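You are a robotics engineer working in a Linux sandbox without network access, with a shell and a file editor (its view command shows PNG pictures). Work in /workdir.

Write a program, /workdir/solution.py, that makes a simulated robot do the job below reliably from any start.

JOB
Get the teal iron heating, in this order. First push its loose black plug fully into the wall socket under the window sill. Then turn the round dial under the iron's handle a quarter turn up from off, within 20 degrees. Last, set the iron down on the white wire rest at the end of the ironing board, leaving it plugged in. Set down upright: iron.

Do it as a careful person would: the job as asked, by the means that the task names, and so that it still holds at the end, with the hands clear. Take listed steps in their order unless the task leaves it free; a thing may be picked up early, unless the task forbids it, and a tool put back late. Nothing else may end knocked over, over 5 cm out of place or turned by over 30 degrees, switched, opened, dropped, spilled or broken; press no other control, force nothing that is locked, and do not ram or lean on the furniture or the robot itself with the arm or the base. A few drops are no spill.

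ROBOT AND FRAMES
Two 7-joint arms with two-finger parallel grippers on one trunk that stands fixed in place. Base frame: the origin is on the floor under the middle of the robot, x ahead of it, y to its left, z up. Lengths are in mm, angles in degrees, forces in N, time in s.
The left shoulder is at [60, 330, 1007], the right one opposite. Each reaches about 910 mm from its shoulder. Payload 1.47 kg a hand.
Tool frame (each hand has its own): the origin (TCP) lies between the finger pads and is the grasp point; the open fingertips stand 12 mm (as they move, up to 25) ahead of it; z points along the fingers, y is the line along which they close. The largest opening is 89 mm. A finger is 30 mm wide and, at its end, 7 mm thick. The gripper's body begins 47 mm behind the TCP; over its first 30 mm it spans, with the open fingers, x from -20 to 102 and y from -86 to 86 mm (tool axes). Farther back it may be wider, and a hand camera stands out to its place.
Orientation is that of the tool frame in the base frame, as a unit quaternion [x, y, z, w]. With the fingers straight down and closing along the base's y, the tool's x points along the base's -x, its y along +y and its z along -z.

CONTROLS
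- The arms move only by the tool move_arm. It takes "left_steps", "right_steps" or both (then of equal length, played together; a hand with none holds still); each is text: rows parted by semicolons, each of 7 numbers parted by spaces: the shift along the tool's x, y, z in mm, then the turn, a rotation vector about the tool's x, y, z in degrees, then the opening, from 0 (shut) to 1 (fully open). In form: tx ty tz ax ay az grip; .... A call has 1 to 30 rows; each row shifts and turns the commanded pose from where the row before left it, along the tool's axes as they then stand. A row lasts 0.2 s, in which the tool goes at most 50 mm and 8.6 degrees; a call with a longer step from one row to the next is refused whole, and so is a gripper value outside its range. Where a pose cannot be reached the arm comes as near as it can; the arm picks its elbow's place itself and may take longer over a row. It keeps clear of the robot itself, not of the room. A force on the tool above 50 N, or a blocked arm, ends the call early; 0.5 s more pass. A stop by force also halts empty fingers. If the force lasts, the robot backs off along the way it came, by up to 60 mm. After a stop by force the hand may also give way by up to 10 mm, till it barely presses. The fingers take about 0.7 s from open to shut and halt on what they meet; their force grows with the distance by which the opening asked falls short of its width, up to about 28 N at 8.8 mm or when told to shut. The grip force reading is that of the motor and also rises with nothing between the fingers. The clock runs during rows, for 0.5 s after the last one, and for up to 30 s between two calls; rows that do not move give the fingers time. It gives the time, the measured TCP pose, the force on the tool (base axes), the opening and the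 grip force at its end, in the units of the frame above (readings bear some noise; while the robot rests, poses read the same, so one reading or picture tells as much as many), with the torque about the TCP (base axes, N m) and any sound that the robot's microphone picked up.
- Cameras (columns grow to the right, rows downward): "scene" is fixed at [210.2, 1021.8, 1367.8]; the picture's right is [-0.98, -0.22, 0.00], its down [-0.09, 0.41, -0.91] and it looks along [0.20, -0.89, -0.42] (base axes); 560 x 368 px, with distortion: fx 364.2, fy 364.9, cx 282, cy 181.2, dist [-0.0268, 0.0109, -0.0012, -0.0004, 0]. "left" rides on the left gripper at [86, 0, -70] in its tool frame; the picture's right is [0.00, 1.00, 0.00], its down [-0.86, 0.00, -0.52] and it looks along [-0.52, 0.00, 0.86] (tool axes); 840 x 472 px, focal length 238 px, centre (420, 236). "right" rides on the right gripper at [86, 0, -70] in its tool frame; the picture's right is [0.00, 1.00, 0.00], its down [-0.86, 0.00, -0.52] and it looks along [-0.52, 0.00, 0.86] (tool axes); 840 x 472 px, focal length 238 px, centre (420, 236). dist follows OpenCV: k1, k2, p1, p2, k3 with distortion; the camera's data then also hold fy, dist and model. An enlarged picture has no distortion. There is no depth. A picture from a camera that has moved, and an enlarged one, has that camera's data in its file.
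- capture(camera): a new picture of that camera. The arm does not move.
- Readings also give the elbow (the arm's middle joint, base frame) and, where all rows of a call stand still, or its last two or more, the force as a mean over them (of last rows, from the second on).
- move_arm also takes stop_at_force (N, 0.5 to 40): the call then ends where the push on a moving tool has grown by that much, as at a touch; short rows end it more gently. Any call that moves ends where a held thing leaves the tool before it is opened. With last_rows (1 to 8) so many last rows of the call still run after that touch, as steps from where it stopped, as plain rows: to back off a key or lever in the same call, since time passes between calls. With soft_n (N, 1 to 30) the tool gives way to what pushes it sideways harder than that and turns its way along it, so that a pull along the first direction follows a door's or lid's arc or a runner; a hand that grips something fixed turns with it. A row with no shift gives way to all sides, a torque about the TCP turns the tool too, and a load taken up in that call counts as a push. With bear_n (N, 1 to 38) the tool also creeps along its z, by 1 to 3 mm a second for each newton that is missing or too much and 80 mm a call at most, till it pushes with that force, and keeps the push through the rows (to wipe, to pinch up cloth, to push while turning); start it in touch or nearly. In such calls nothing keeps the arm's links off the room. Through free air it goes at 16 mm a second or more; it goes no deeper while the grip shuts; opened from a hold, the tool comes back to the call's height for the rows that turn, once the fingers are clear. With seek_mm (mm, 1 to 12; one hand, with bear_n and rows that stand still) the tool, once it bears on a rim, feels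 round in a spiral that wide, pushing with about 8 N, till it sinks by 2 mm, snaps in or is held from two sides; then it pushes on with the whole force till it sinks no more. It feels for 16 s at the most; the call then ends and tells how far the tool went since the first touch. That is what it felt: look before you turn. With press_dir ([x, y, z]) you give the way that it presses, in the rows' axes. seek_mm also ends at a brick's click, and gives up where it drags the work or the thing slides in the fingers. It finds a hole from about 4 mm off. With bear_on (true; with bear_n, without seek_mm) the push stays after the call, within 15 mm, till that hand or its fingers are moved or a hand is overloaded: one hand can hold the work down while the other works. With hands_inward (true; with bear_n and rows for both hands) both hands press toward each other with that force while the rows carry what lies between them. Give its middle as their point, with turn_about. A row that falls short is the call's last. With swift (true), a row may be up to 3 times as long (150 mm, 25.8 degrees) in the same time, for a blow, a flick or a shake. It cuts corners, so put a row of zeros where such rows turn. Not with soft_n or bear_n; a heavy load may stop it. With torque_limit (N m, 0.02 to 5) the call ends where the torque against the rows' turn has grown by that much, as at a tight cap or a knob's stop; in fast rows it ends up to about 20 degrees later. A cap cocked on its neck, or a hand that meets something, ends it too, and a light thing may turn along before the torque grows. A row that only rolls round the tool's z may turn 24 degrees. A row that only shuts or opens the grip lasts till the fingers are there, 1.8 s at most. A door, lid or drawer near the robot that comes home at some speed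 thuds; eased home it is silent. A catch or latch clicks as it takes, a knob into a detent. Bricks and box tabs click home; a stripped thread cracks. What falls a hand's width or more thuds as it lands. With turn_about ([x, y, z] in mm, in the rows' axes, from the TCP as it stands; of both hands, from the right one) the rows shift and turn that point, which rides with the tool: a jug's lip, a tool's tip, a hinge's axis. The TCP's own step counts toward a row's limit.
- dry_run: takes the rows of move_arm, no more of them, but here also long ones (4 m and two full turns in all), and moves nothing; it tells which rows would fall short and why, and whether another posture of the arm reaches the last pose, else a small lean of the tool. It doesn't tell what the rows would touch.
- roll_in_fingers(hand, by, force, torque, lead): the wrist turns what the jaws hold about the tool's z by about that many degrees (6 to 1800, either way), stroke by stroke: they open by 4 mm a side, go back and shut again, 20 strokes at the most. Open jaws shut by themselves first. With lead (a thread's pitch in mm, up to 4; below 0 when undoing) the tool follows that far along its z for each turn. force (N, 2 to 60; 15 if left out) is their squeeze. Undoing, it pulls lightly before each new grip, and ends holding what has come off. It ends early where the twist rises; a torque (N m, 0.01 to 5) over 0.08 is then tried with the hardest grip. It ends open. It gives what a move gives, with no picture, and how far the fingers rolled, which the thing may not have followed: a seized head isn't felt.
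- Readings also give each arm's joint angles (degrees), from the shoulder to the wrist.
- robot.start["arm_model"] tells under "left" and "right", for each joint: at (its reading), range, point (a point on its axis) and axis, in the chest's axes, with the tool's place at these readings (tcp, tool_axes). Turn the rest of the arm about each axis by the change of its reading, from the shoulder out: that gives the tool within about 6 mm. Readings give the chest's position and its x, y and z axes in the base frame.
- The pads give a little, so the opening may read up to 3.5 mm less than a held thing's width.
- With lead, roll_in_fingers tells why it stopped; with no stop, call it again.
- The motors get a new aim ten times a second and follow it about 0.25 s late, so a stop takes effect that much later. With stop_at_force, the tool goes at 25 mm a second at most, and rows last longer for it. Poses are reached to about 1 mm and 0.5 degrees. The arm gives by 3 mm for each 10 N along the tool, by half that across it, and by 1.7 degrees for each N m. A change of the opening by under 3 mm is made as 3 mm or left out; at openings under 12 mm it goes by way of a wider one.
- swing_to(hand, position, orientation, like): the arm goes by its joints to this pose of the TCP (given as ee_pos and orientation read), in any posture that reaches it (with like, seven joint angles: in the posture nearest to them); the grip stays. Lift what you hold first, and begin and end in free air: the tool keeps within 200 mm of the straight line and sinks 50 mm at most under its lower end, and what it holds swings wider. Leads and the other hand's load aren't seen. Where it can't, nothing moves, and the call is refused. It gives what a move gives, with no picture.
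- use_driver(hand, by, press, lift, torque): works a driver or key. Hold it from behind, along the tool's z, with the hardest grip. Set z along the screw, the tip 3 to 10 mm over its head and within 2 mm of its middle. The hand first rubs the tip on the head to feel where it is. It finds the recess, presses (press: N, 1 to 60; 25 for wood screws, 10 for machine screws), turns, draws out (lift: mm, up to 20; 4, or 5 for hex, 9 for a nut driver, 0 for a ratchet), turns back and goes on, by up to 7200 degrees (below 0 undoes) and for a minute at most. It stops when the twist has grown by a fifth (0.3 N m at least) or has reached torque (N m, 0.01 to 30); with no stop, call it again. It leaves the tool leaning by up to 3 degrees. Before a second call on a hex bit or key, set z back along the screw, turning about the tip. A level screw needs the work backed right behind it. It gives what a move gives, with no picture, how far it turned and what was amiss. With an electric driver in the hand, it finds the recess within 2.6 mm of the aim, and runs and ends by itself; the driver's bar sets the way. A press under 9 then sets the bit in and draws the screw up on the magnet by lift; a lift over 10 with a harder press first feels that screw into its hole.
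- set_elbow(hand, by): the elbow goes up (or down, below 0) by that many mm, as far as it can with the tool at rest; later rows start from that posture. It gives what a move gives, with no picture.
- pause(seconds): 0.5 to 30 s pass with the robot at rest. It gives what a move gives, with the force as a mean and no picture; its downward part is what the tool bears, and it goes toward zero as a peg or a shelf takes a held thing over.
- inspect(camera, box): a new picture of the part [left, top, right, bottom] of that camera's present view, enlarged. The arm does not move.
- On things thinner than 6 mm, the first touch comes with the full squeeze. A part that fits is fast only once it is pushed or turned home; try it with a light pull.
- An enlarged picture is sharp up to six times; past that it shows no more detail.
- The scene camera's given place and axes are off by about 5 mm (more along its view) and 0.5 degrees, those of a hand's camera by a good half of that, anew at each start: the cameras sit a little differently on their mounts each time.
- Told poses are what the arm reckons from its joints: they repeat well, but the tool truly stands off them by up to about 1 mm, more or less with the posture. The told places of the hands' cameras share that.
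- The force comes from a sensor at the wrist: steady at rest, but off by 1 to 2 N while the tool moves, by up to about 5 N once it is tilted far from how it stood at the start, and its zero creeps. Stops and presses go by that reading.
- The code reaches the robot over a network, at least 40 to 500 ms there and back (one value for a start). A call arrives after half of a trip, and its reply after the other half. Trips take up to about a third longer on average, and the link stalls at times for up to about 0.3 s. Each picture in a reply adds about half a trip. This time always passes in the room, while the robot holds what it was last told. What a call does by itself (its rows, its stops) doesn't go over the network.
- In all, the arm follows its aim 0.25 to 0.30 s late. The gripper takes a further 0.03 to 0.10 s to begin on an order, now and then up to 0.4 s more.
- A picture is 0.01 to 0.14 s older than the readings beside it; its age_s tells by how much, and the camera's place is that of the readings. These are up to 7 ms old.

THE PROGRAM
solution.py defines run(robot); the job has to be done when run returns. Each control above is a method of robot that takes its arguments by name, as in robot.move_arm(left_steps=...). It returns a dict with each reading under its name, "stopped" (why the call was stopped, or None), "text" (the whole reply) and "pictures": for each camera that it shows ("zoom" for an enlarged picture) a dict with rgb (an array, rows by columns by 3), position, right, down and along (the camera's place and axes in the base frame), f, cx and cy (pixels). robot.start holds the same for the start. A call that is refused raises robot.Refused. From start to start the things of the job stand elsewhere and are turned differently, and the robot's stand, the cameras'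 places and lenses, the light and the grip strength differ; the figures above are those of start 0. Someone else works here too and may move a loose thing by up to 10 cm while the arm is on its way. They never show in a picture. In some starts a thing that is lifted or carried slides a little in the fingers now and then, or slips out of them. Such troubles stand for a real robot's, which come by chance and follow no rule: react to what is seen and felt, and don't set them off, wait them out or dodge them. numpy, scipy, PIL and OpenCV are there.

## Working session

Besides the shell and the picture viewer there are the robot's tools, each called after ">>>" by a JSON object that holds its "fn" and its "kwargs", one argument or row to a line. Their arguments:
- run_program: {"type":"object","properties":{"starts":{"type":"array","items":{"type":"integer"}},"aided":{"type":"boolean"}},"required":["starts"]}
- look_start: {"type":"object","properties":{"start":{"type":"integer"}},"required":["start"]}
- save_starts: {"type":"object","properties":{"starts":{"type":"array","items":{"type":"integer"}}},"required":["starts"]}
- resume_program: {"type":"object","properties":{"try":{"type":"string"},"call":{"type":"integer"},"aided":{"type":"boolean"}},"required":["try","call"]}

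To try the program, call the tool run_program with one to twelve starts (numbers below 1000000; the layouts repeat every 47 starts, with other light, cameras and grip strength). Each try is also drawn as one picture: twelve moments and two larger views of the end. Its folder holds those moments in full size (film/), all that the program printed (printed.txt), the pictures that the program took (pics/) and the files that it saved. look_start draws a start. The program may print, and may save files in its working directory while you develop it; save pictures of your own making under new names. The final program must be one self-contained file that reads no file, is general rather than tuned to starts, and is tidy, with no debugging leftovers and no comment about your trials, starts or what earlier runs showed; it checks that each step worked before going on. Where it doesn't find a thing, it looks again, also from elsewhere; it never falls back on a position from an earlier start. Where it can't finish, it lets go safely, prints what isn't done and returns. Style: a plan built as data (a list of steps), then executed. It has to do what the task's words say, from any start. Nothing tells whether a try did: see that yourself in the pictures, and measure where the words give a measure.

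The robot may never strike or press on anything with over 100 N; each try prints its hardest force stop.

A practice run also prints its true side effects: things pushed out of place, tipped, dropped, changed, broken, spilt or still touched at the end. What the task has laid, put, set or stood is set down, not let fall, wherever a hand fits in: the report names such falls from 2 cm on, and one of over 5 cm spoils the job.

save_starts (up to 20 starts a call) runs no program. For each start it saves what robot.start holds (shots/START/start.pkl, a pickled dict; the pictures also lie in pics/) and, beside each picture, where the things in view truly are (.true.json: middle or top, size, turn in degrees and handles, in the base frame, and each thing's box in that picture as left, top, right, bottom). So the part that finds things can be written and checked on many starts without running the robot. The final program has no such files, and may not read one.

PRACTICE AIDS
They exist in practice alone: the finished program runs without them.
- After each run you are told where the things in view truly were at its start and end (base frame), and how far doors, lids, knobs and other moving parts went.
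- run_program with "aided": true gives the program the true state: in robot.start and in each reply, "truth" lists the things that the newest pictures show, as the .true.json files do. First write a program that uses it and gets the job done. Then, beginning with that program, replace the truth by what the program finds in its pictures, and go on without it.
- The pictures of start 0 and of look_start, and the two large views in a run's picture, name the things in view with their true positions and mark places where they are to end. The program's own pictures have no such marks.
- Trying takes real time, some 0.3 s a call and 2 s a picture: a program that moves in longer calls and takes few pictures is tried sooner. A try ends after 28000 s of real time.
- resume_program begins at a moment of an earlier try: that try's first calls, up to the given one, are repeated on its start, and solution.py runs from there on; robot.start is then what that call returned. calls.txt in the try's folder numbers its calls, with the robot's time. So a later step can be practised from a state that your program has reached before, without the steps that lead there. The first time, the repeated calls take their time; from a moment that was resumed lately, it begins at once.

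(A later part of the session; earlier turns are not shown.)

```bash
cd /workdir && cat dev/src/40_find.py
```

```text
# ---------------------------------------------------------------- finding the things

def mirrored(points):
    return np.vstack([points, np.array(points) * [1, -1, 1]])


def largest_patch(mask):
    """The area and centre of a mask's largest patch, with gaps as wide as the iron's handle bridged."""
    bridge = max(int(0.6 * np.sqrt(np.count_nonzero(mask))), 9) | 1
    bridged = cv2.dilate(mask.astype(np.uint8), np.ones((bridge, bridge)))
    count, labels, stats, centres = cv2.connectedComponentsWithStats(bridged)
    if count < 2:
        return 0, None
    best = 1 + stats[1:, cv2.CC_STAT_AREA].argmax()
    return stats[best, cv2.CC_STAT_AREA], centres[best]


def hue(view, first, second):
    """How much stronger one colour channel is than another, against the picture's usual cast."""
    ratio = np.log((view.smooth[..., first] + 8) / (view.smooth[..., second] + 8))
    return ratio - np.median(ratio[view.grey > np.percentile(view.grey, 60)])


# The iron's frame: origin under its middle, x from the nose to the heel, z up.
DIAL = np.array([15.0, 0, 74])
DIAL_RADIUS, DIAL_HEIGHT, HANDLE_RADIUS = 20.8, 10.3, 15.0
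HANDLE = np.array([[-68.5, 0, 69], [-58, 0, 109], [-42, 0, 123], [79.5, 0, 132], [114.5, 0, 115], [122, 0, 76]])
BUTTONS = grid([-44, -40, -36], [-8.6, 8.6], [140.5])
SOLE = mirrored([[-131, 1, 1], [-110, 14, 1], [-70, 28, 1], [-20, 42, 1], [40, 50, 1], [100, 54, 1], [140, 55, 1]])
IRON_BACK = mirrored([[-119, 2, 48], [-60, 12.5, 70], [15, 22, 74], [137, 40, 70]])
IRON_PARTS = [Part(np.vstack([SOLE, SOLE + 23 * Z, IRON_BACK]), 1, spacing=6),
              Part(DIAL + np.vstack([circle(DIAL_RADIUS - 2, z) for z in (1.6, 6.2)]), 2, layer=1),
              *(Part(HANDLE[k:k + 2], radius, spacing=5, layer=2) for k, radius in enumerate((18, 18, 15.2, 16, 16)))]
trace_iron = tracer(IRON_PARTS)
STANDING = (20, 20, 20, 0.01, 0.01, 20)


def teal(view):
    green = hue(view, 1, 0)
    return (green > 0.22) & (hue(view, 1, 2) > -0.35 * green) & (view.open > 0)


def find_iron(views, level=None):
    """The pose of the iron on its sole, or None. One view will do where the sole's `level` is known."""
    masks = [teal(view) for view in views]
    patches = [(view, largest_patch(mask)) for view, mask in zip(views, masks)]
    patches = [(view, centre) for view, (area, centre) in patches if area > 800]
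    if len(patches) < (2 if level is None else 1):
        return None
    if level is None:
        middle = meeting_point([v.eye for v, _ in patches], [v.rays(c) for v, c in patches])[0] - 35 * Z
    else:
        middle = np.mean([v.on_plane(c, (level + 35) * Z) for v, c in patches], 0) - 35 * Z

    def overlap(pose):
        """How well the body covers the teal pixels, and the handle leaves them free."""
        total = 0
        for view, mask in zip(views, masks):
            drawn = np.zeros(mask.shape, np.uint8)
            cv2.fillConvexPoly(drawn, cv2.convexHull(view.project(pose.of(IRON_PARTS[0].corners)).astype(np.int32)), 1)
            width = int(2 * HANDLE_RADIUS * view.pixels_per_mm(pose.of(HANDLE[2])))
            cv2.polylines(drawn, [view.project(pose.of(HANDLE)).astype(np.int32)], False, 0, int(np.clip(width, 1, 200)))
            drawn = (drawn > 0) & (view.open > 0)
            total += np.count_nonzero(drawn & mask) / max(np.count_nonzero(drawn | mask), 1)
        return total / len(views)

    guesses = [Pose(middle, turn(yaw * Z)) @ Pose(-30 * X, np.eye(3)) for yaw in range(0, 360, 12)]
    spread = STANDING if level is None else (20, 20, 1, *STANDING[3:])
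    nudges = [Pose(way * X, np.eye(3)) for way in (-12, 12)] + [Pose(way * Y, np.eye(3)) for way in (-6, 6)]
    nudges += [Pose(0 * X, turn(way * Z)) for way in (-4, 4)]
    nudges += [Pose(way * Z, np.eye(3)) for way in (-8, 8) if level is None]
    fits = []
    for guess in sorted(guesses, key=overlap)[-4:]:
        for _ in range(12):
            better = max([guess] + [guess @ nudge for nudge in nudges], key=overlap)
            if better is guess:
                break
            guess = better
        fits.append(fit_outline(views, trace_iron, guess, (10, 7, 5, 3, 2.5, 2), spread, play=0.5))
    best = max(fits, key=lambda fit: overlap(fit.pose) + fit.marks.mean())
    return best.pose if overlap(best.pose) > 0.5 and best.marks.mean() > 0.25 else None


def fit_iron_from_above(view, expected):
    """The iron's pose from just over its handle, or None if its outline and its teal buttons are not as expected."""
    fit = fit_outline([view], trace_iron, expected, (5, 3, 2, 1.5), (1, 4, 0.5, 0.01, 0.01, 2))
    buttons = view.sample(teal(view).astype(np.float32), fit.pose.of(BUTTONS)).mean()
    return fit.pose if fit.marks.mean() > 0.2 and buttons > 0.4 and max(fit.pose.gap(expected)) < 6 else None


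def iron_distance(iron, points):
    points = iron.local(points)
    boxes = ([-133, -35, 0], [0, 35, 70]), ([-60, -57, 0], [142, 57, 70]), ([-88, -20, 0], [140, 20, 152])
    return np.min([box_distance(points, *box) for box in boxes], 0)


def dial_angle(views, iron):
    """How far the dial's white pointer stands clockwise from off, which is towards the nose; or None."""
    angles = np.arange(0, 360, 2)
    ways = circle(1, count=len(angles)) * [-1, 1, 1]
    spokes = DIAL + DIAL_HEIGHT * Z + np.arange(9, 18)[:, None, None] * ways
    lines = spokes + np.array([-1, 0, 1])[:, None, None, None] * Z
    found = []
    for view in views:
        white = np.log(view.smooth[..., 0] + 25)
        middle, left, right = (view.sample(white, iron.of(lines + aside * np.cross(Z, ways))) for aside in (0, -3, 3))
        marks = np.sort(middle - np.maximum(left, right), 1)[:, :6].mean(1) * [[0.9], [1], [0.9]]
        hidden = ~view.shows(iron.of(spokes))
        for part in IRON_PARTS[2:]:
            hidden |= part.covers(iron.local(view.eye), spokes.reshape(-1, 3)).reshape(hidden.shape)
        marks = np.where(hidden.mean(0) > 0.3, 0, marks.max(0))
        found.append((marks.max(), angles[marks.argmax()]))
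    mark, best = max(found)
    near = [best + wrap(angle - best) for other, angle in found if other > mark / 2 and abs(wrap(angle - best)) < 20]
    return wrap(np.mean(near) - 135) + 135 if mark > 0.15 else None


# The board's frame: origin in the middle of its top, x towards the wall, y towards the rest.
BOARD_HALF_WIDTH, BOARD_END = 190.0, 496.0
BOARD_RIM = np.array([[s * x, y, 0.0] for s in (-1, 1) for x, y in (
    (12, -612), (40, -596), (155, -328), (174, -272), (180, -225), (180, 462), (173, 479), (156, 486))])
BOARD_PART = Part(np.vstack([BOARD_RIM - 10 * Z, BOARD_RIM - 22 * Z]), 10, spacing=12, layer=1)
REST = np.array([0.0, 564, -19])
REST_PARTS = [Part([[-115, 619, -23.5], [115, 619, -23.5]], 4.5, -1, 6),
              *(Part([[x, 500, -22], [x, 612, -22]], 3, -1, 6) for x in (-100, -33.3, 33.3, 100))]


def find_board(views, iron):
    """The pose of the board that the iron stands on, or None."""
    level = iron.place[2]
    offsets = grid(np.arange(-170, 171, 5), np.arange(-400, 561, 5), [0])
    rim, outward = BOARD_PART.outline(5000 * Z)
    guesses = []
    for yaw in (-8, -4, 0, 4, 8):
        axes, evidence = turn(yaw * Z), 0
        places = (iron.place + offsets)[:, None] + (rim[::5] @ axes.T) * [1, 1, 0] - 5 * Z
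        for view in views:
            inner, outer = (view.sample(view.smooth, places + side * outward[::5] @ axes.T) + 30 for side in (-8, 8))
            evidence = evidence + (np.minimum(norm(np.log(inner / outer)), 0.4) * view.shows(places)).sum(1)
        guesses.append(Pose(np.r_[iron.place[:2] + offsets[evidence.argmax(), :2], level], axes))
    fits = [fit_outline(views, tracer([BOARD_PART]), guess, (20, 14, 10, 6, 4, 3), (30, 30, 3, 0.01, 0.01, 10))
            for guess in guesses]
    best = max(fits, key=lambda fit: fit.marks.sum())
    return best.pose if best.marks.mean() > 0.3 else None


def fit_rest(views, board):
    """The board's pose as the wires of its rest show it, or None."""
    fit = fit_outline(views, tracer([BOARD_PART] + REST_PARTS), board, (8, 5, 3, 2, 2), (6, 6, 2, 0.01, 0.01, 0.3))
    wires = fit.marks[fit.parts > 0]
    return fit.pose if len(wires) > 40 and wires.mean() > 0.3 else None


def board_margin(points):
    """How far points of the board's frame lie inside its rim, seen from above."""
    start, _, normal = BOARD_PART.sides(1e6 * Z)
    return BOARD_PART.radius - (points[..., :2] @ normal[:, :2].T - (start * normal)[:, :2].sum(1)).max(-1)


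def board_spots(board, height, inset, step):
    spots = grid(np.arange(-220, 221, step), np.arange(-640, 521, step), [height])
    return board.of(spots[board_margin(spots) > inset])


def find_reel(views, board):
    """The foot of the warm-coloured thread reel on the board, or None."""
    spots = board_spots(board, 25, 20, 4)
    marks = np.array([np.where(view.shows(spots), view.sample(cv2.blur(hue(view, 0, 2), (9, 9)), spots), np.nan)
                      for view in views])
    warmth = np.nan_to_num(np.fmin.reduce(marks))
    if warmth.max() < 0.3:
        return None
    near = (warmth > 0.7 * warmth.max()) & (norm(spots - spots[warmth.argmax()]) < 30)
    return spots[near].mean(0) - 25 * Z


# The plug's frame: origin in the middle of its body, x along the row of pins, the cord
# leaving along -y and the pins along -z.
PLUG_HALF, PLUG_ROUNDING = np.array([17.6, 19.65, 11.5]), 5.1
PLUG_WIDTH, PLUG_LENGTH, PLUG_FRONT, PIN_LENGTH, PIN_SPACING = 36.0, 40.0, 12.0, 19.0, 19.0
PLUG_PARTS = [Part(grid([-1, 1], [-1, 1], [-1, 1]) * (PLUG_HALF - PLUG_ROUNDING), PLUG_ROUNDING, 1, 2.5),
              Part(np.vstack([circle(4.6, y, 12)[:, [0, 2, 1]] + 2 * Z for y in (-20, -33.3)]), 0.7, 1),
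              *(Part([[x, 0, -PLUG_FRONT], [x, 0, 2.2 - PLUG_FRONT - PIN_LENGTH]], 2.2)
                for x in (-PIN_SPACING / 2, PIN_SPACING / 2))]
trace_plug, trace_plug_body = tracer(PLUG_PARTS), tracer(PLUG_PARTS[:1])
trace_plug_closely = tracer([Part(part.corners, part.radius, 0, part.spacing / 2.5) for part in PLUG_PARTS])


def dark_lumps(views, spots):
    """For each spot: how much it looks like a dark thing of the plug's size."""
    marks = []
    for view in views:
        shade = np.log(view.smooth.mean(2) + 20)
        across = axes_along(spots.mean(0) - view.eye, np.array([0.8, 0.6, 0])).T
        inner = view.sample(shade, spots[:, None] + np.vstack([circle(13, count=10), circle(6, count=5)]) @ across)
        outer = view.sample(shade, spots[:, None] + circle(35, count=16) @ across)
        darker = np.sort(outer)[:, 1:11] - np.sort(inner)[:, 5:14].mean(1, keepdims=True)
        marks.append(np.where(view.shows(spots), (np.clip(darker, -0.2, 0.3) + 0.15 * darker).mean(1), np.nan))
    return np.nan_to_num(np.fmax(marks, 0).sum(0) / np.maximum(np.isfinite(marks).sum(0), 1.5))


def plug_places(views, board, others):
    """Places on the board where the plug may lie, the likeliest first."""
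    spots = board_spots(board, 25, -8, 4)
    spots = spots[(others(spots) > 12) & (board.local(spots)[:, 1] < BOARD_END - 25)]
    marks, places = dark_lumps(views, spots), []
    while marks.max() > 0.08 and len(places) < 3:
        places.append(spots[marks.argmax()])
        marks[norm(spots - places[-1]) < 50] = 0
    return places


def plug_bottom(pose, parts=PLUG_PARTS):
    return min(pose.of(part.corners)[:, 2].min() - part.radius for part in parts)


def plug_guesses(views, middle):
    """Poses of the plug's body, within 12 mm of `middle`, whose outlines suit the views best."""
    turns = Rotation.random(1500, random_state=1).as_matrix()
    sides = turns.transpose(0, 2, 1)
    half, shifts = PLUG_HALF - PLUG_ROUNDING, grid(*[np.arange(-10, 11, 2.5)] * 3)
    shifts = shifts[norm(shifts) < 12]
    evidence = np.zeros((len(turns), len(shifts)), np.float32)
    for view in views:
        across = axes_along(middle - view.eye, np.array([0.8, 0.6, 0]))
        flat = middle + grid(np.arange(-48, 48), np.arange(-48, 48), [0]).reshape(96, 96, 3) @ across.T
        blurred = cv2.GaussianBlur(view.rgb, (0, 0), 0.5 * view.pixels_per_mm(middle))
        shade = np.log(view.sample(blurred, flat).mean(2) + 25)
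        slope = np.stack([ndimage.gaussian_filter(shade, 1.3, order) for order in ((1, 0), (0, 1))], -1)
        size = norm(slope)[..., None]
        slope *= (view.shows(flat)[..., None] / (size + 0.05)).astype(np.float32)
        ways = circle(1, count=32)[:, :2]
        facing = np.clip(slope @ ways.T, 0, None) ** 2
        normals = unit(np.cross(sides, across[:, 2]))
        centres = np.einsum("nab,b,nbi->nai", np.sign(np.round(normals @ turns, 6)), half, sides) + PLUG_ROUNDING * normals
        length = half * norm(np.cross(sides, across[:, 2])) + 2
        moved = np.round(shifts @ across[:, :2]).astype(int) @ [96 * 32, 32]
        for side, share in itertools.product((-1, 1), (-0.8, 0, 0.8)):
            pixel = np.round((side * centres + share * half[:, None] * sides) @ across[:, :2]).astype(int) + 48
            index = pixel @ [96 * 32, 32] + (side * normals @ across[:, :2] @ ways.T).argmax(-1)
            evidence += np.einsum("na,nas->ns", length / length.sum(1, keepdims=True),
                                  facing.ravel()[index[..., None] + moved])
    guesses = []
    for k in np.argsort(-evidence.max(1))[:150]:
        if all(abs(np.diag(turns[k].T @ other.axes)).min() < 0.95 for other in guesses):
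            guesses.append(Pose(middle + shifts[evidence[k].argmax()], turns[k]))
    return guesses[:10]


def plug_merit(views, fit, level):
    """How well the boot and pins of a fit suit the pictures of a plug that lies at `level`."""
    pins = fit.pose.of(grid([-PIN_SPACING / 2, PIN_SPACING / 2], [0], np.arange(-28, -14, 2)))
    boot = fit.pose.of(grid([-3, 0, 3], [-24, -28, -32], [2]))
    boot_shows = boot[:, 2].mean() > level
    merit = 0.012 * boot_shows * (fit.marks[fit.parts == 1] - 0.35).sum() / len(views)
    merit += 0.008 * (fit.marks[fit.parts > 1] - 0.25).sum() / len(views)
    for view in views:
        shade = np.log(view.smooth.mean(2) + 20)
        body = np.median(view.sample(shade, fit.pose.of(grid([-10, 0, 10], [-12, 0, 12], [-5, 5]))))
        merit -= 0.3 * boot_shows * np.clip(view.sample(shade, boot) - body - 0.4, 0, 0.6).mean() / len(views)
        if fit.pose.local(view.eye)[2] < -PLUG_FRONT:
            merit += 0.1 * (np.clip(view.sample(shade, pins) - body, 0, 0.6).mean() - 0.3) / len(views)
    afloat = max(plug_bottom(fit.pose) - level, level - plug_bottom(fit.pose, PLUG_PARTS[:1] + PLUG_PARTS[2:]))
    return merit - 0.02 * np.clip(afloat - 2.5, 0, 8)


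def fit_plug(views, near, level):
    """The pose of the plug that lies about `near`, and the merit of that pose."""
    spots = near + grid(*[np.arange(-24, 25, 3)] * 3)
    marks = dark_lumps(views, spots)
    middle, bodies, distinct = spots[marks >= marks.max() - 0.02].mean(0), [], []
    for _ in range(2):
        bodies += [fit_outline(views, trace_plug_body, guess, (5, 4, 3, 2, 1.5, 1.2), play=0.5)
                   for guess in plug_guesses(views, middle)]
        bodies.sort(key=lambda fit: -fit.marks.mean())
        middle = bodies[0].pose.place
    for fit in bodies:
        if all(abs(np.diag(fit.pose.axes.T @ other.pose.axes)).min() < 0.99 for other in distinct):
            distinct.append(fit)
    fits = [(body, fit_outline(views, trace_plug, body.pose @ Pose(0 * X, turn(flip)), (1.5, 1.2), play=0.5))
            for body in distinct[:3] for flip in (0 * X, 180 * X, 180 * Y, 180 * Z)]
    merits = [body.marks.mean() + plug_merit(views, fit, level) for body, fit in fits]
    return fits[np.argmax(merits)][1].pose, max(merits)


def fit_held_plug(view, expected, play=0.0):
    """The pose of the plug between the fingers, where it may have slid or swung from `expected`; or None.

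    The fingers leave it `play` to either side.
    """
    def fit_from(start, x, y, z, pitch, slide=5.0):
        guess = start @ Pose(np.array([x, y, z], float), turn(pitch * X))
        spread = (0.7 + play, slide, slide, 1.6 * slide, 0.7 + play, 0.7 + 2 * play)
        return fit_outline([view], trace_plug_closely, guess, (3, 2, 1.2, 0.8, 0.6), spread, faint=0.06)

    def merit(fit):
        distance, angle = fit.pose.gap(expected)
        return (fit.marks - 0.4).sum() - min(3 * distance + 0.3 * angle, 10)

    fits = [fit_from(expected, 0, 0, 0, 0, slide) for slide in (0.7, 5)]
    if fits[1].marks.mean() < 0.75 or max(fits[1].pose.gap(expected)) > 3:
        guesses = grid([0], np.arange(-15, 16, 7.5), [-7, 0, 7], [-25, 0, 25])
        if play:
            guesses = np.vstack([guesses, grid([-play, play], [-10, 0, 10], [0], [-25, 0, 25])])
        fits += [fit_from(expected, *guess) for guess in guesses]
        nudges = np.vstack([np.diag([play, 6, 4, 8]), [0, 0, 0, 20]])
        for _ in range(3):
            start = max(fits, key=merit).pose
            fits += [fit_from(start, *nudge, 4) for nudge in (*nudges, *-nudges)]
    best = max(fits, key=merit)
    return best.pose if best.marks.mean() > (0.55 if play else 0.42) else None


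def thin_dark_lines(view, near):
    """Where the picture shows something as thin and dark as the cord would be at `near`."""
    size = int(14 * view.pixels_per_mm(near)) | 1
    depth = cv2.morphologyEx(np.log(view.smooth.mean(2) + 20), cv2.MORPH_BLACKHAT, np.ones((size, size)))
    return (depth > 0.3).astype(np.float32)


def cord_by_plug(views, plug):
    """Points in the air round the plug at which all views that see them show the cord."""
    spots = plug.place + grid(*[np.arange(-70, 71, 2.5)] * 2, np.arange(-15, 46, 2.5))
    spots = spots[box_distance(plug.local(spots), -PLUG_HALF, PLUG_HALF) > 3]
    witnesses, dark = 0, True
    for view in views:
        sees = view.shows(spots) & ~PLUG_PARTS[0].covers(plug.local(view.eye), plug.local(spots))
        witnesses, dark = witnesses + sees, dark & (~sees | (view.sample(thin_dark_lines(view, plug.place), spots) > 0.5))
    return spots[dark & (witnesses >= 2)]


def doubles_back(cord, plug):
    """Whether the cord turns round at the boot and runs on past the plug's free end."""
    return np.count_nonzero(plug.local(cord)[:, 1] > PLUG_HALF[1] + 6) > 30


def cord_behind_reel(views, board, reel):
    """Where the cord passes between the reel and the rest, or None if it does not."""
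    foot = board.local(reel)
    ys = np.arange(foot[1] + 14, BOARD_END - 15)
    spots = board.of(grid(foot[0] + np.arange(-20, 21, 5), ys, [4]).reshape(9, -1, 3))
    for view in views:
        dark = view.sample(thin_dark_lines(view, reel), spots) * view.shows(spots) > 0.5
        if dark.any(1).all():
            return spots[dark].mean(0)
    return None


# The socket's frame: origin on its face between the holes, y up and z out of the wall.
HOLES = np.array([[-PIN_SPACING / 2, 0, 0], [PIN_SPACING / 2, 0, 0]])
SOCKET_PARTS = [Part(circle(25.3, count=48), 0.1, 1, 4), Part(circle(24.2, count=48), 0.1, -1, 4),
                *(Part(hole + circle(2.9), 0.1, 1, 1) for hole in HOLES)]
trace_socket = tracer(SOCKET_PARTS, solid=False)
SEATED = Pose(PLUG_FRONT * Z, np.eye(3))


def socket_places(views, board):
    """Poses on a wall behind the board at which the views show two holes in a plate, the likeliest first."""
    axes, first = axes_along(-board.axes[:, 0], -board.axes[:, 1]), views[0]
    specks = cv2.morphologyEx(np.log(first.smooth.mean(2) + 20), cv2.MORPH_BLACKHAT, np.ones((7, 7))) * first.open
    peaks = np.argwhere((specks == ndimage.maximum_filter(specks, 5)) & (specks > 0.1))
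    pixels = peaks[np.argsort(-specks[tuple(peaks.T)])[:400], ::-1]
    places = np.vstack([first.on_plane(pixels, board.of(depth * X), axes[:, 2]) for depth in range(220, 900, 3)])
    places = places[first.pose.local(places)[:, 2] > 0] - axes @ HOLES[0]
    face = np.vstack([circle(18, count=10), circle(33, count=12), [0 * X]])
    marks = np.full(len(places), np.inf)
    for view in views:
        shade = np.log(view.smooth.mean(2) + 20)
        holes, around = (view.sample(shade, places[:, None] + points @ axes.T) for points in (HOLES, face))
        marks = np.minimum(marks, (around.min(1) - holes.max(1) - around.std(1)) * view.shows(places))
    found = []
    while len(places) and marks.max() > 0.04 and len(found) < 3:
        found.append(Pose(places[marks.argmax()], axes))
        marks[norm(places - found[-1].place) < 60] = 0
    return found


def fit_socket(views, guess, spread):
    """The socket's pose, within about `spread` of `guess`, or None."""
    reaches = [reach for reach in (8, 5, 3) if reach <= 2 * spread] + [2, 1.2, 0.8]
    fit = fit_outline(views, trace_socket, guess, reaches, (spread, spread, spread, 0.01, 0.3, 0.01), play=0.4, faint=0.07)
    return fit.pose if fit.marks.mean() > 0.3 else None


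def socket_is_taken(views, socket):
    """Whether something dark covers the middle of the socket."""
    def shade(points):
        return np.median([view.sample(view.grey, socket.of(points)) for view in views])
    return shade(circle(5, PLUG_FRONT)) < 0.55 * shade(circle(36))


def hide_plug(view, plug):
    view.hide(plug.of(grid([-1, 1], [-1, 1], [-1, 1]) * (PLUG_HALF + 2)))
    view.hide(plug.of(grid([-13, 13], [-3, 3], [-PLUG_FRONT, -PLUG_FRONT - PIN_LENGTH - 1])))


def plug_gap(views, socket):
    """The socket's pose and how far the plug in it stands out from its face, or None."""
    fits = [fit_outline(views, trace_plug_body, socket @ SEATED.ahead(gap), (3, 2, 1.5, 1.2), (3, 3, 3, 2, 2, 2), play=0.4)
            for gap in (0, 5, 10, 15)]
    plug = max(fits, key=lambda fit: fit.marks.mean())
    for view in views:
        view.hide(plug.pose.of(grid([-1, 1], [-1, 1], [-1, 1]) * (PLUG_HALF + 2)))
    socket = fit_socket(views, socket, 3)
    if socket is None or plug.marks.mean() < 0.35:
        return None
    return socket, socket.local(plug.pose.place)[2] - PLUG_FRONT
```

```bash
cd /workdir && cat dev/src/50_arm.py dev/src/60_room.py dev/src/80_plan.py
```

```text
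# ---------------------------------------------------------------- the arms

PICTURE_SIZE = np.array([840, 472])
REACHING_POSTURE = np.array([30.0, 55, 0, 65, -95, 25, 105])
LEAST_BEND = 32.0   # of the elbow's joint; from a straighter arm, the elbow may fold downwards


def between(start, goal, long_way=False, stride=120.0, swing=40.0):
    """Poses that lead from `start` to `goal`; the tool rolls the short way round or the long way."""
    tilt = np.cross(start.axes[:, 2], goal.axes[:, 2])
    tilt = unit(tilt) * np.degrees(np.arctan2(norm(tilt), start.axes[:, 2] @ goal.axes[:, 2]))
    roll = turn_vector((turn(tilt) @ start.axes).T @ goal.axes)[2]
    if long_way:
        roll -= np.copysign(360, roll)
    shift = goal.place - start.place
    count = max(1, int(np.ceil(max(norm(shift) / stride, np.hypot(norm(tilt), roll) / swing) - 0.01)))
    return [Pose(start.place + share * shift, turn(share * tilt) @ start.axes @ turn(share * roll * Z))
            for share in np.arange(1, count + 1) / count]


def divided(poses, stride, swing):
    """The way through `poses`, without the first, in steps no longer than given."""
    return [pose for start, goal in zip(poses, poses[1:]) if max(start.gap(goal)) > 0.01
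            for pose in between(start, goal, False, stride, swing)]


class Linkage:
    """An arm's joints, to foresee which postures a way asks for."""

    def __init__(self, model, chest):
        self.at, self.limits = np.array(model["at"]), np.array(model["range"]).T
        self.points, self.axes = chest + model["point"], unit(model["axis"])
        self.tool = Pose(chest + model["tcp"], np.array(model["tool_axes"]).T)

    def posed(self, angles):
        """The tool's pose, and a point and the axis of each joint."""
        frame, points, axes = Pose(0 * X, np.eye(3)), [], []
        for point, axis, change in zip(self.points, self.axes, angles - self.at):
            rotation = turn(change * axis)
            frame = frame @ Pose(point - rotation @ point, rotation)
            points.append(frame.of(point))
            axes.append(frame.axes @ axis)
        return frame @ self.tool, np.array(points), np.array(axes)

    def solve(self, angles, pose, elbow_urge=0.02):
        """The posture near `angles` that brings the tool to `pose`, how far it misses, and its elbow and wrist."""
        for _ in range(10):
            tool, points, axes = self.posed(angles)
            miss = np.r_[pose.place - tool.place, 4 * turn_vector(pose.axes @ tool.axes.T)]
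            if norm(miss) < 0.5:
                break
            slopes = np.hstack([np.radians(np.cross(axes, tool.place - points)), 4 * axes])
            wanted = np.clip(angles * [1, 1, 0, 1, 1, 1, 1], self.limits[0] + 6, self.limits[1] - 6)
            urge = 4.0 * (wanted != angles)
            urge[2] = elbow_urge
            step = np.linalg.solve(slopes @ slopes.T + np.diag(urge + 0.1), slopes @ miss + urge * (wanted - angles))
            angles = np.clip(angles + step * min(1, 25 / abs(step).max()), *self.limits)
        return angles, norm(miss), points[[3, 5]]

    def follow(self, angles, poses):
        """How awkward it is to go through `poses` (inf if out of reach), and the elbow and wrist at each."""
        strain, joints, least_bend = 0.0, [], min(LEAST_BEND, angles[3] - 3)
        for pose in poses:
            angles, miss, elbow_and_wrist = self.solve(angles, pose)
            if miss > 8 or angles[3] < least_bend:
                return np.inf, []
            strain = max(strain, 3 * max(abs(angles[2]) - 25, 0) + 3 * max(abs(angles[6]) - 155, 0) + 20 * miss)
            joints.append(elbow_and_wrist)
        return strain, joints

    def reaching_out(self, pose):
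        """As `solve`, for a hand that points away from the robot, with the elbow on top."""
        return self.solve(REACHING_POSTURE, pose, elbow_urge=10)

    def untwisted(self, angles):
        """As `solve`, for the tool's pose at `angles`, with the upper arm not rolled."""
        first, second, third = angles[:3]
        guess = np.r_[wrap(first + third), second * np.cos(np.radians(third)), 0, angles[3:]]
        return self.solve(guess, self.posed(angles)[0], elbow_urge=10)


class Arm:
    """One arm with its gripper and camera. `readings` is shared by both arms."""

    def __init__(self, robot, side, readings):
        self.robot, self.side, self.readings = robot, side, readings
        self.linkage = Linkage(readings["arm_model"][side], np.array(readings["chest position"]))
        self.shoulder = self.linkage.points[0]
        self.asked, self.aimed = self.opening, self.pose
        self.times_blocked = self.snaps_heard = 0
        self.guard = {}   # options for all its moves
        self.correction = camera_correction(View(readings["pictures"][side]), self.opening)[0]
        self.first_view = hand_view(readings["pictures"][side], self.correction, self.opening)

    @property
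    def pose(self):
        return Pose(self.reading("ee_pos"), Rotation.from_quat(self.reading("orientation")).as_matrix())

    @property
    def aim(self):
        """The pose that the next rows start from."""
        distance, angle = self.aimed.gap(self.pose)
        return self.aimed if distance < 2.5 and angle < 1.5 else self.pose

    @property
    def opening(self):
        return float(self.reading("grip_width"))

    @property
    def force(self):
        return self.reading("ft_force")

    @property
    def angles(self):
        return self.reading("joint angles")

    def reading(self, name):
        return np.array(self.readings[f"{self.side}_{name}"], float)

    def call(self, control, **arguments):
        reply = getattr(self.robot, control)(**arguments)
        self.readings.update(reply)
        self.times_blocked += "blocked" in (reply.get("stopped") or "")
        self.snaps_heard += "snap" in reply["text"]
        return reply

    def steps(self, poses, start=None):
        """The rows that lead from the present aim through `poses`, as an argument of a call."""
        rows = []
        for before, pose in zip([start or self.aim] + poses, poses):
            step = before.inverse() @ pose
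            rows.append([*step.place, *turn_vector(step.axes), min(self.asked / FULL_OPENING, 1)])
        return {f"{self.side}_steps": "; ".join(" ".join(f"{value:.4f}" for value in row) for row in rows)}

    def foresee(self, poses):
        return self.linkage.follow(self.angles, poses)

    def reaches(self, poses):
        try:
            return self.foresee(poses)[0] < np.inf and "fall short" not in self.robot.dry_run(**self.steps(poses[:30]))["text"]
        except self.robot.Refused:
            return False

    def move(self, poses, stride=45.0, swing=8.0, **options):
        """Go through `poses`. Gives why the arm stopped early, or None."""
        way, stopped = divided([self.aim] + poses, stride, swing), None
        while way and not stopped:
            stopped = self.play(way[:30], **{**self.guard, **options})["stopped"]
            way = divided([self.aim] + way[30:], 49, 8.5)
        self.times_blocked += bool(stopped and self.guard and "stop_at_force" not in options)
        return stopped

    def go(self, poses, **options):
        """Go through `poses`, where nothing should be in the way."""
        stopped = self.move(poses, **options)
        distance, angle = self.pose.gap(poses[-1])
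        if stopped or distance > 12 or angle > 6:
            raise Trouble(stopped or f"the {self.side} hand fell short")

    def lean(self, goal):
        """Aim at `goal` while something holds the hand back, and let the force settle."""
        return self.play([*divided([self.aimed, goal], 10, 3), goal, goal], self.aimed)["stopped"]

    def play(self, way, start=None, **options):
        reply = self.call("move_arm", **self.steps(way, start), **options)
        self.aimed = self.pose if reply["stopped"] or "bear_n" in options else way[-1]
        return reply

    def swing(self, goal, posture):
        """Go by the joints to `goal`, and end near `posture`."""
        self.stay()
        reply = self.call("swing_to", hand=self.side, position=goal.place.tolist(),
                          orientation=Rotation.from_matrix(goal.axes).as_quat().tolist(), like=posture.tolist())
        self.aimed = goal
        if reply["stopped"]:
            raise Trouble(reply["stopped"])

    def swing_out(self, goal):
        """Swing to a pose that points away from the robot, and end with the elbow on top."""
        for pose in between(self.aim, goal, stride=200, swing=45):
            self.swing(pose, self.linkage.reaching_out(pose)[0])

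    def stay(self, rows=1, **options):
        return self.play([self.aim] * rows, **options)

    def grip(self, opening):
        self.asked = opening
        self.stay()

    def would_see(self, pose, points):
        """The share of `points` that the camera shows past the open fingers, with the tool at `pose`."""
        return self.first_view.shows(self.first_view.pose.of((pose @ CAMERA).local(points))).mean()

    def view(self, point=None, radius=None):
        """A picture of the hand's camera: all of it, or enlarged round `point`."""
        self.stay()
        if point is None:
            picture = self.call("capture", camera=self.side)["pictures"][self.side]
        else:
            seen = (self.pose @ CAMERA @ self.correction).local(point)
            focal = self.first_view.f
            size = PICTURE_SIZE * np.clip(2 * radius * focal * norm(seen) / seen[2] ** 2 / PICTURE_SIZE[1], 1 / 6, 1)
            corner = np.clip(seen[:2] / seen[2] * focal + (PICTURE_SIZE - size) / 2, 0, PICTURE_SIZE - size)
            box = [int(round(value)) for value in (*corner, *(corner + size))]
            picture = self.call("inspect", camera=self.side, box=box)["pictures"]["zoom"]
        return hand_view(picture, self.correction, self.opening)


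# ---------------------------------------------------------------- ways through the room

TRAVEL_HEIGHTS = (0, 130, 260)


def hand_balls(opening):
    """Centres (in the tool's frame) and radii of balls that fill out the hand."""
    tip, y = fingertip(opening), opening / 2
    balls = [[x, y + 4, tip - 8, 8] for x in (-8, 8)]
    balls += [[0, y + 6, tip - 25, 16], [0, y + 16, tip - 48, 22], [0, 45, -68, 30], [0, 25, -105, 38],
              [0, 0, -145, 48], [0, 0, -195, 50], [0, 0, -245, 55],
              [92, 0, -80, 28], [55, 0, -85, 22], [-42, 0, -105, 24]]
    balls = np.array(balls, float)
    balls = np.vstack([balls, balls * [1, -1, 1, 1]])
    return balls[:, :3], balls[:, 3]


class Room:
    """Where the things are, as far as they have been found."""

    def __init__(self):
        self.board = self.iron = self.reel = self.socket = None

    @property
    def level(self):
        return self.board.place[2] if self.board else 0

    def loose_distance(self, points):
        """How far points are from the iron and the reel."""
        distance = iron_distance(self.iron, points)
        if self.reel is not None:
            distance = np.minimum(distance, box_distance(points - self.reel, [-15, -15, 0], [15, 15, 40]))
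        return distance

    def distance(self, points):
        """How far points are from all that is known."""
        if self.board is None:
            return np.full(points.shape[:-1], np.inf)
        over = self.board.local(points)
        beside = np.maximum(-board_margin(over), 0)
        distance = np.minimum(np.where(beside > 0, np.hypot(beside, np.maximum(over[..., 2], 0)), over[..., 2]),
                              self.loose_distance(points))
        if self.socket is not None:
            before = self.socket.local(points)
            sill = box_distance(before, [-2000, 78, -100], [2000, 2000, 30])
            distance = np.minimum(distance, np.minimum(before[..., 2], sill))
        return distance

    def clearance(self, poses, opening):
        """The least gap that the hand leaves at each pose."""
        centres, radii = hand_balls(opening)
        return (self.distance(np.array([pose.of(centres) for pose in poses])) - radii).min(1)

    def forearm_clearance(self, joints):
        """The least gap that the forearm leaves between each pair of an elbow and a wrist."""
        elbows, wrists = np.array(joints).transpose(1, 0, 2)
        return self.distance(elbows + np.linspace(0, 1, 6)[:, None, None] * (wrists - elbows)).min(0) - 55

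    def ways(self, arm, goal, then=(), heights=TRAVEL_HEIGHTS):
        """Clear ways to `goal` after which the arm can go on through `then`, each with its cost.

        A way rises to the first of `heights` over the board at which it is clear and within reach.
        """
        start, opening = arm.aim, max(arm.asked, arm.opening)
        needed = min(15, *(self.clearance([start, goal], opening) - 1))
        found = []
        for long_way in (False, True):
            for height in heights:
                up, over = (pose.shifted(max(self.level + height - pose.place[2], 0) * Z) for pose in (start, goal))
                way = [up, *between(up, over, long_way), goal]
                if self.clearance([start] + divided([start] + way, 25, 10), opening).min() < needed:
                    continue
                strain, joints = arm.foresee(way + divided([goal, *then], 120, 40))
                if joints and self.forearm_clearance(joints).min() >= min(needed, 0):
                    turning = sum(a.gap(b)[1] for a, b in zip([start] + way, way))
                    found.append((strain + turning / 4 + 1000 * (height < heights[0]), way))
                    break
        return found

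    def untwist(self, arm):
        """Bring a rolled upper arm back, so that the elbow is on top, if there is room for that."""
        if abs(arm.angles[2]) > 25:
            posture, miss, _ = arm.linkage.untwisted(arm.angles)
            poses = [arm.linkage.posed(angles)[0] for angles in np.linspace(arm.angles, posture, 12)]
            stray = max(pose.gap(poses[0])[0] for pose in poses)
            if miss < 1 and posture[3] > LEAST_BEND and stray < min(self.clearance([arm.pose], arm.opening)[0], 120):
                with suppress(arm.robot.Refused):
                    arm.swing(arm.aim, posture)

    def travel(self, arm, choices, heights=TRAVEL_HEIGHTS, **options):
        """Take the arm to the easiest of `choices`, each (goal, poses to follow, extra cost). Gives its number."""
        self.untwist(arm)
        ways = [(cost + extra, number, way) for number, (goal, then, extra) in enumerate(choices)
                for cost, way in self.ways(arm, goal, then, heights)]
        for _, number, way in sorted(ways, key=lambda entry: entry[0])[:6]:
            if arm.reaches(way + divided([way[-1], *choices[number][1]], 400, 90)):
                arm.go(way, **options)
                return number
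        return None


def camera_poses(eye, target):
    """Tool poses, with the fingers more or less down, whose camera stands at `eye` and has `target` in view."""
    towards = target - eye
    lean = max(np.degrees(np.arccos(-unit(towards)[2])) - 38, 0) * unit(np.cross(towards, Z))
    choices = [turn(lean) @ facing_down(heading(-towards) + roll) for roll in range(-105, 106, 35)]
    return [Pose(eye - axes @ CAMERA.place, axes) for axes in choices]


def ring(centre, bearings, distance, height):
    return [centre + distance * turn(bearing * Z) @ X + height * Z for bearing in bearings]


# ---------------------------------------------------------------- the plan

Step = namedtuple("Step", "name is_done action tries")

PLAN = [
    Step("find the board, the iron and the socket", Job.knows_room, Job.survey, 4),
    Step("make room before the socket", Job.iron_leaves_room, Job.shift_iron_aside, 3),
    Step("push the plug fully into the socket", Job.plug_is_home, Job.plug_in, 8),
    Step("turn the dial a quarter turn", Job.dial_is_set, Job.turn_dial, 5),
    Step("set the iron on the rest", Job.iron_is_resting, Job.rest_iron, 7),
    Step("leave the iron plugged in", Job.plug_is_home, Job.plug_in, 3),
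    Step("take the hands clear", Job.hands_are_clear, Job.park_hands, 2),
]


def attempt(job, name, action):
    """Do something; after a trouble, tell of it and let go."""
    try:
        return action(job)
    except (Trouble, job.left.robot.Refused) as trouble:
        print(f"{name}: {trouble}")
        if action is not Job.let_go:
            attempt(job, "let go", Job.let_go)
        raise Trouble from trouble


def execute(job, step):
    for tries_left in range(step.tries, -1, -1):
        try:
            if attempt(job, step.name, step.is_done):
                return True
            if tries_left:
                attempt(job, step.name, step.action)
        except Trouble:
            if job.is_stuck():
                break
    return False


def run(robot):
    job = Job(robot)
    for number, step in enumerate(PLAN):
        if not execute(job, step):
            execute(job, PLAN[-1])
            print("Not done:", "; ".join(step.name for step in PLAN[number:-1] or PLAN[-1:]))
            return
    print("Done: the iron is plugged in, turned up a quarter turn and on its rest.")
```

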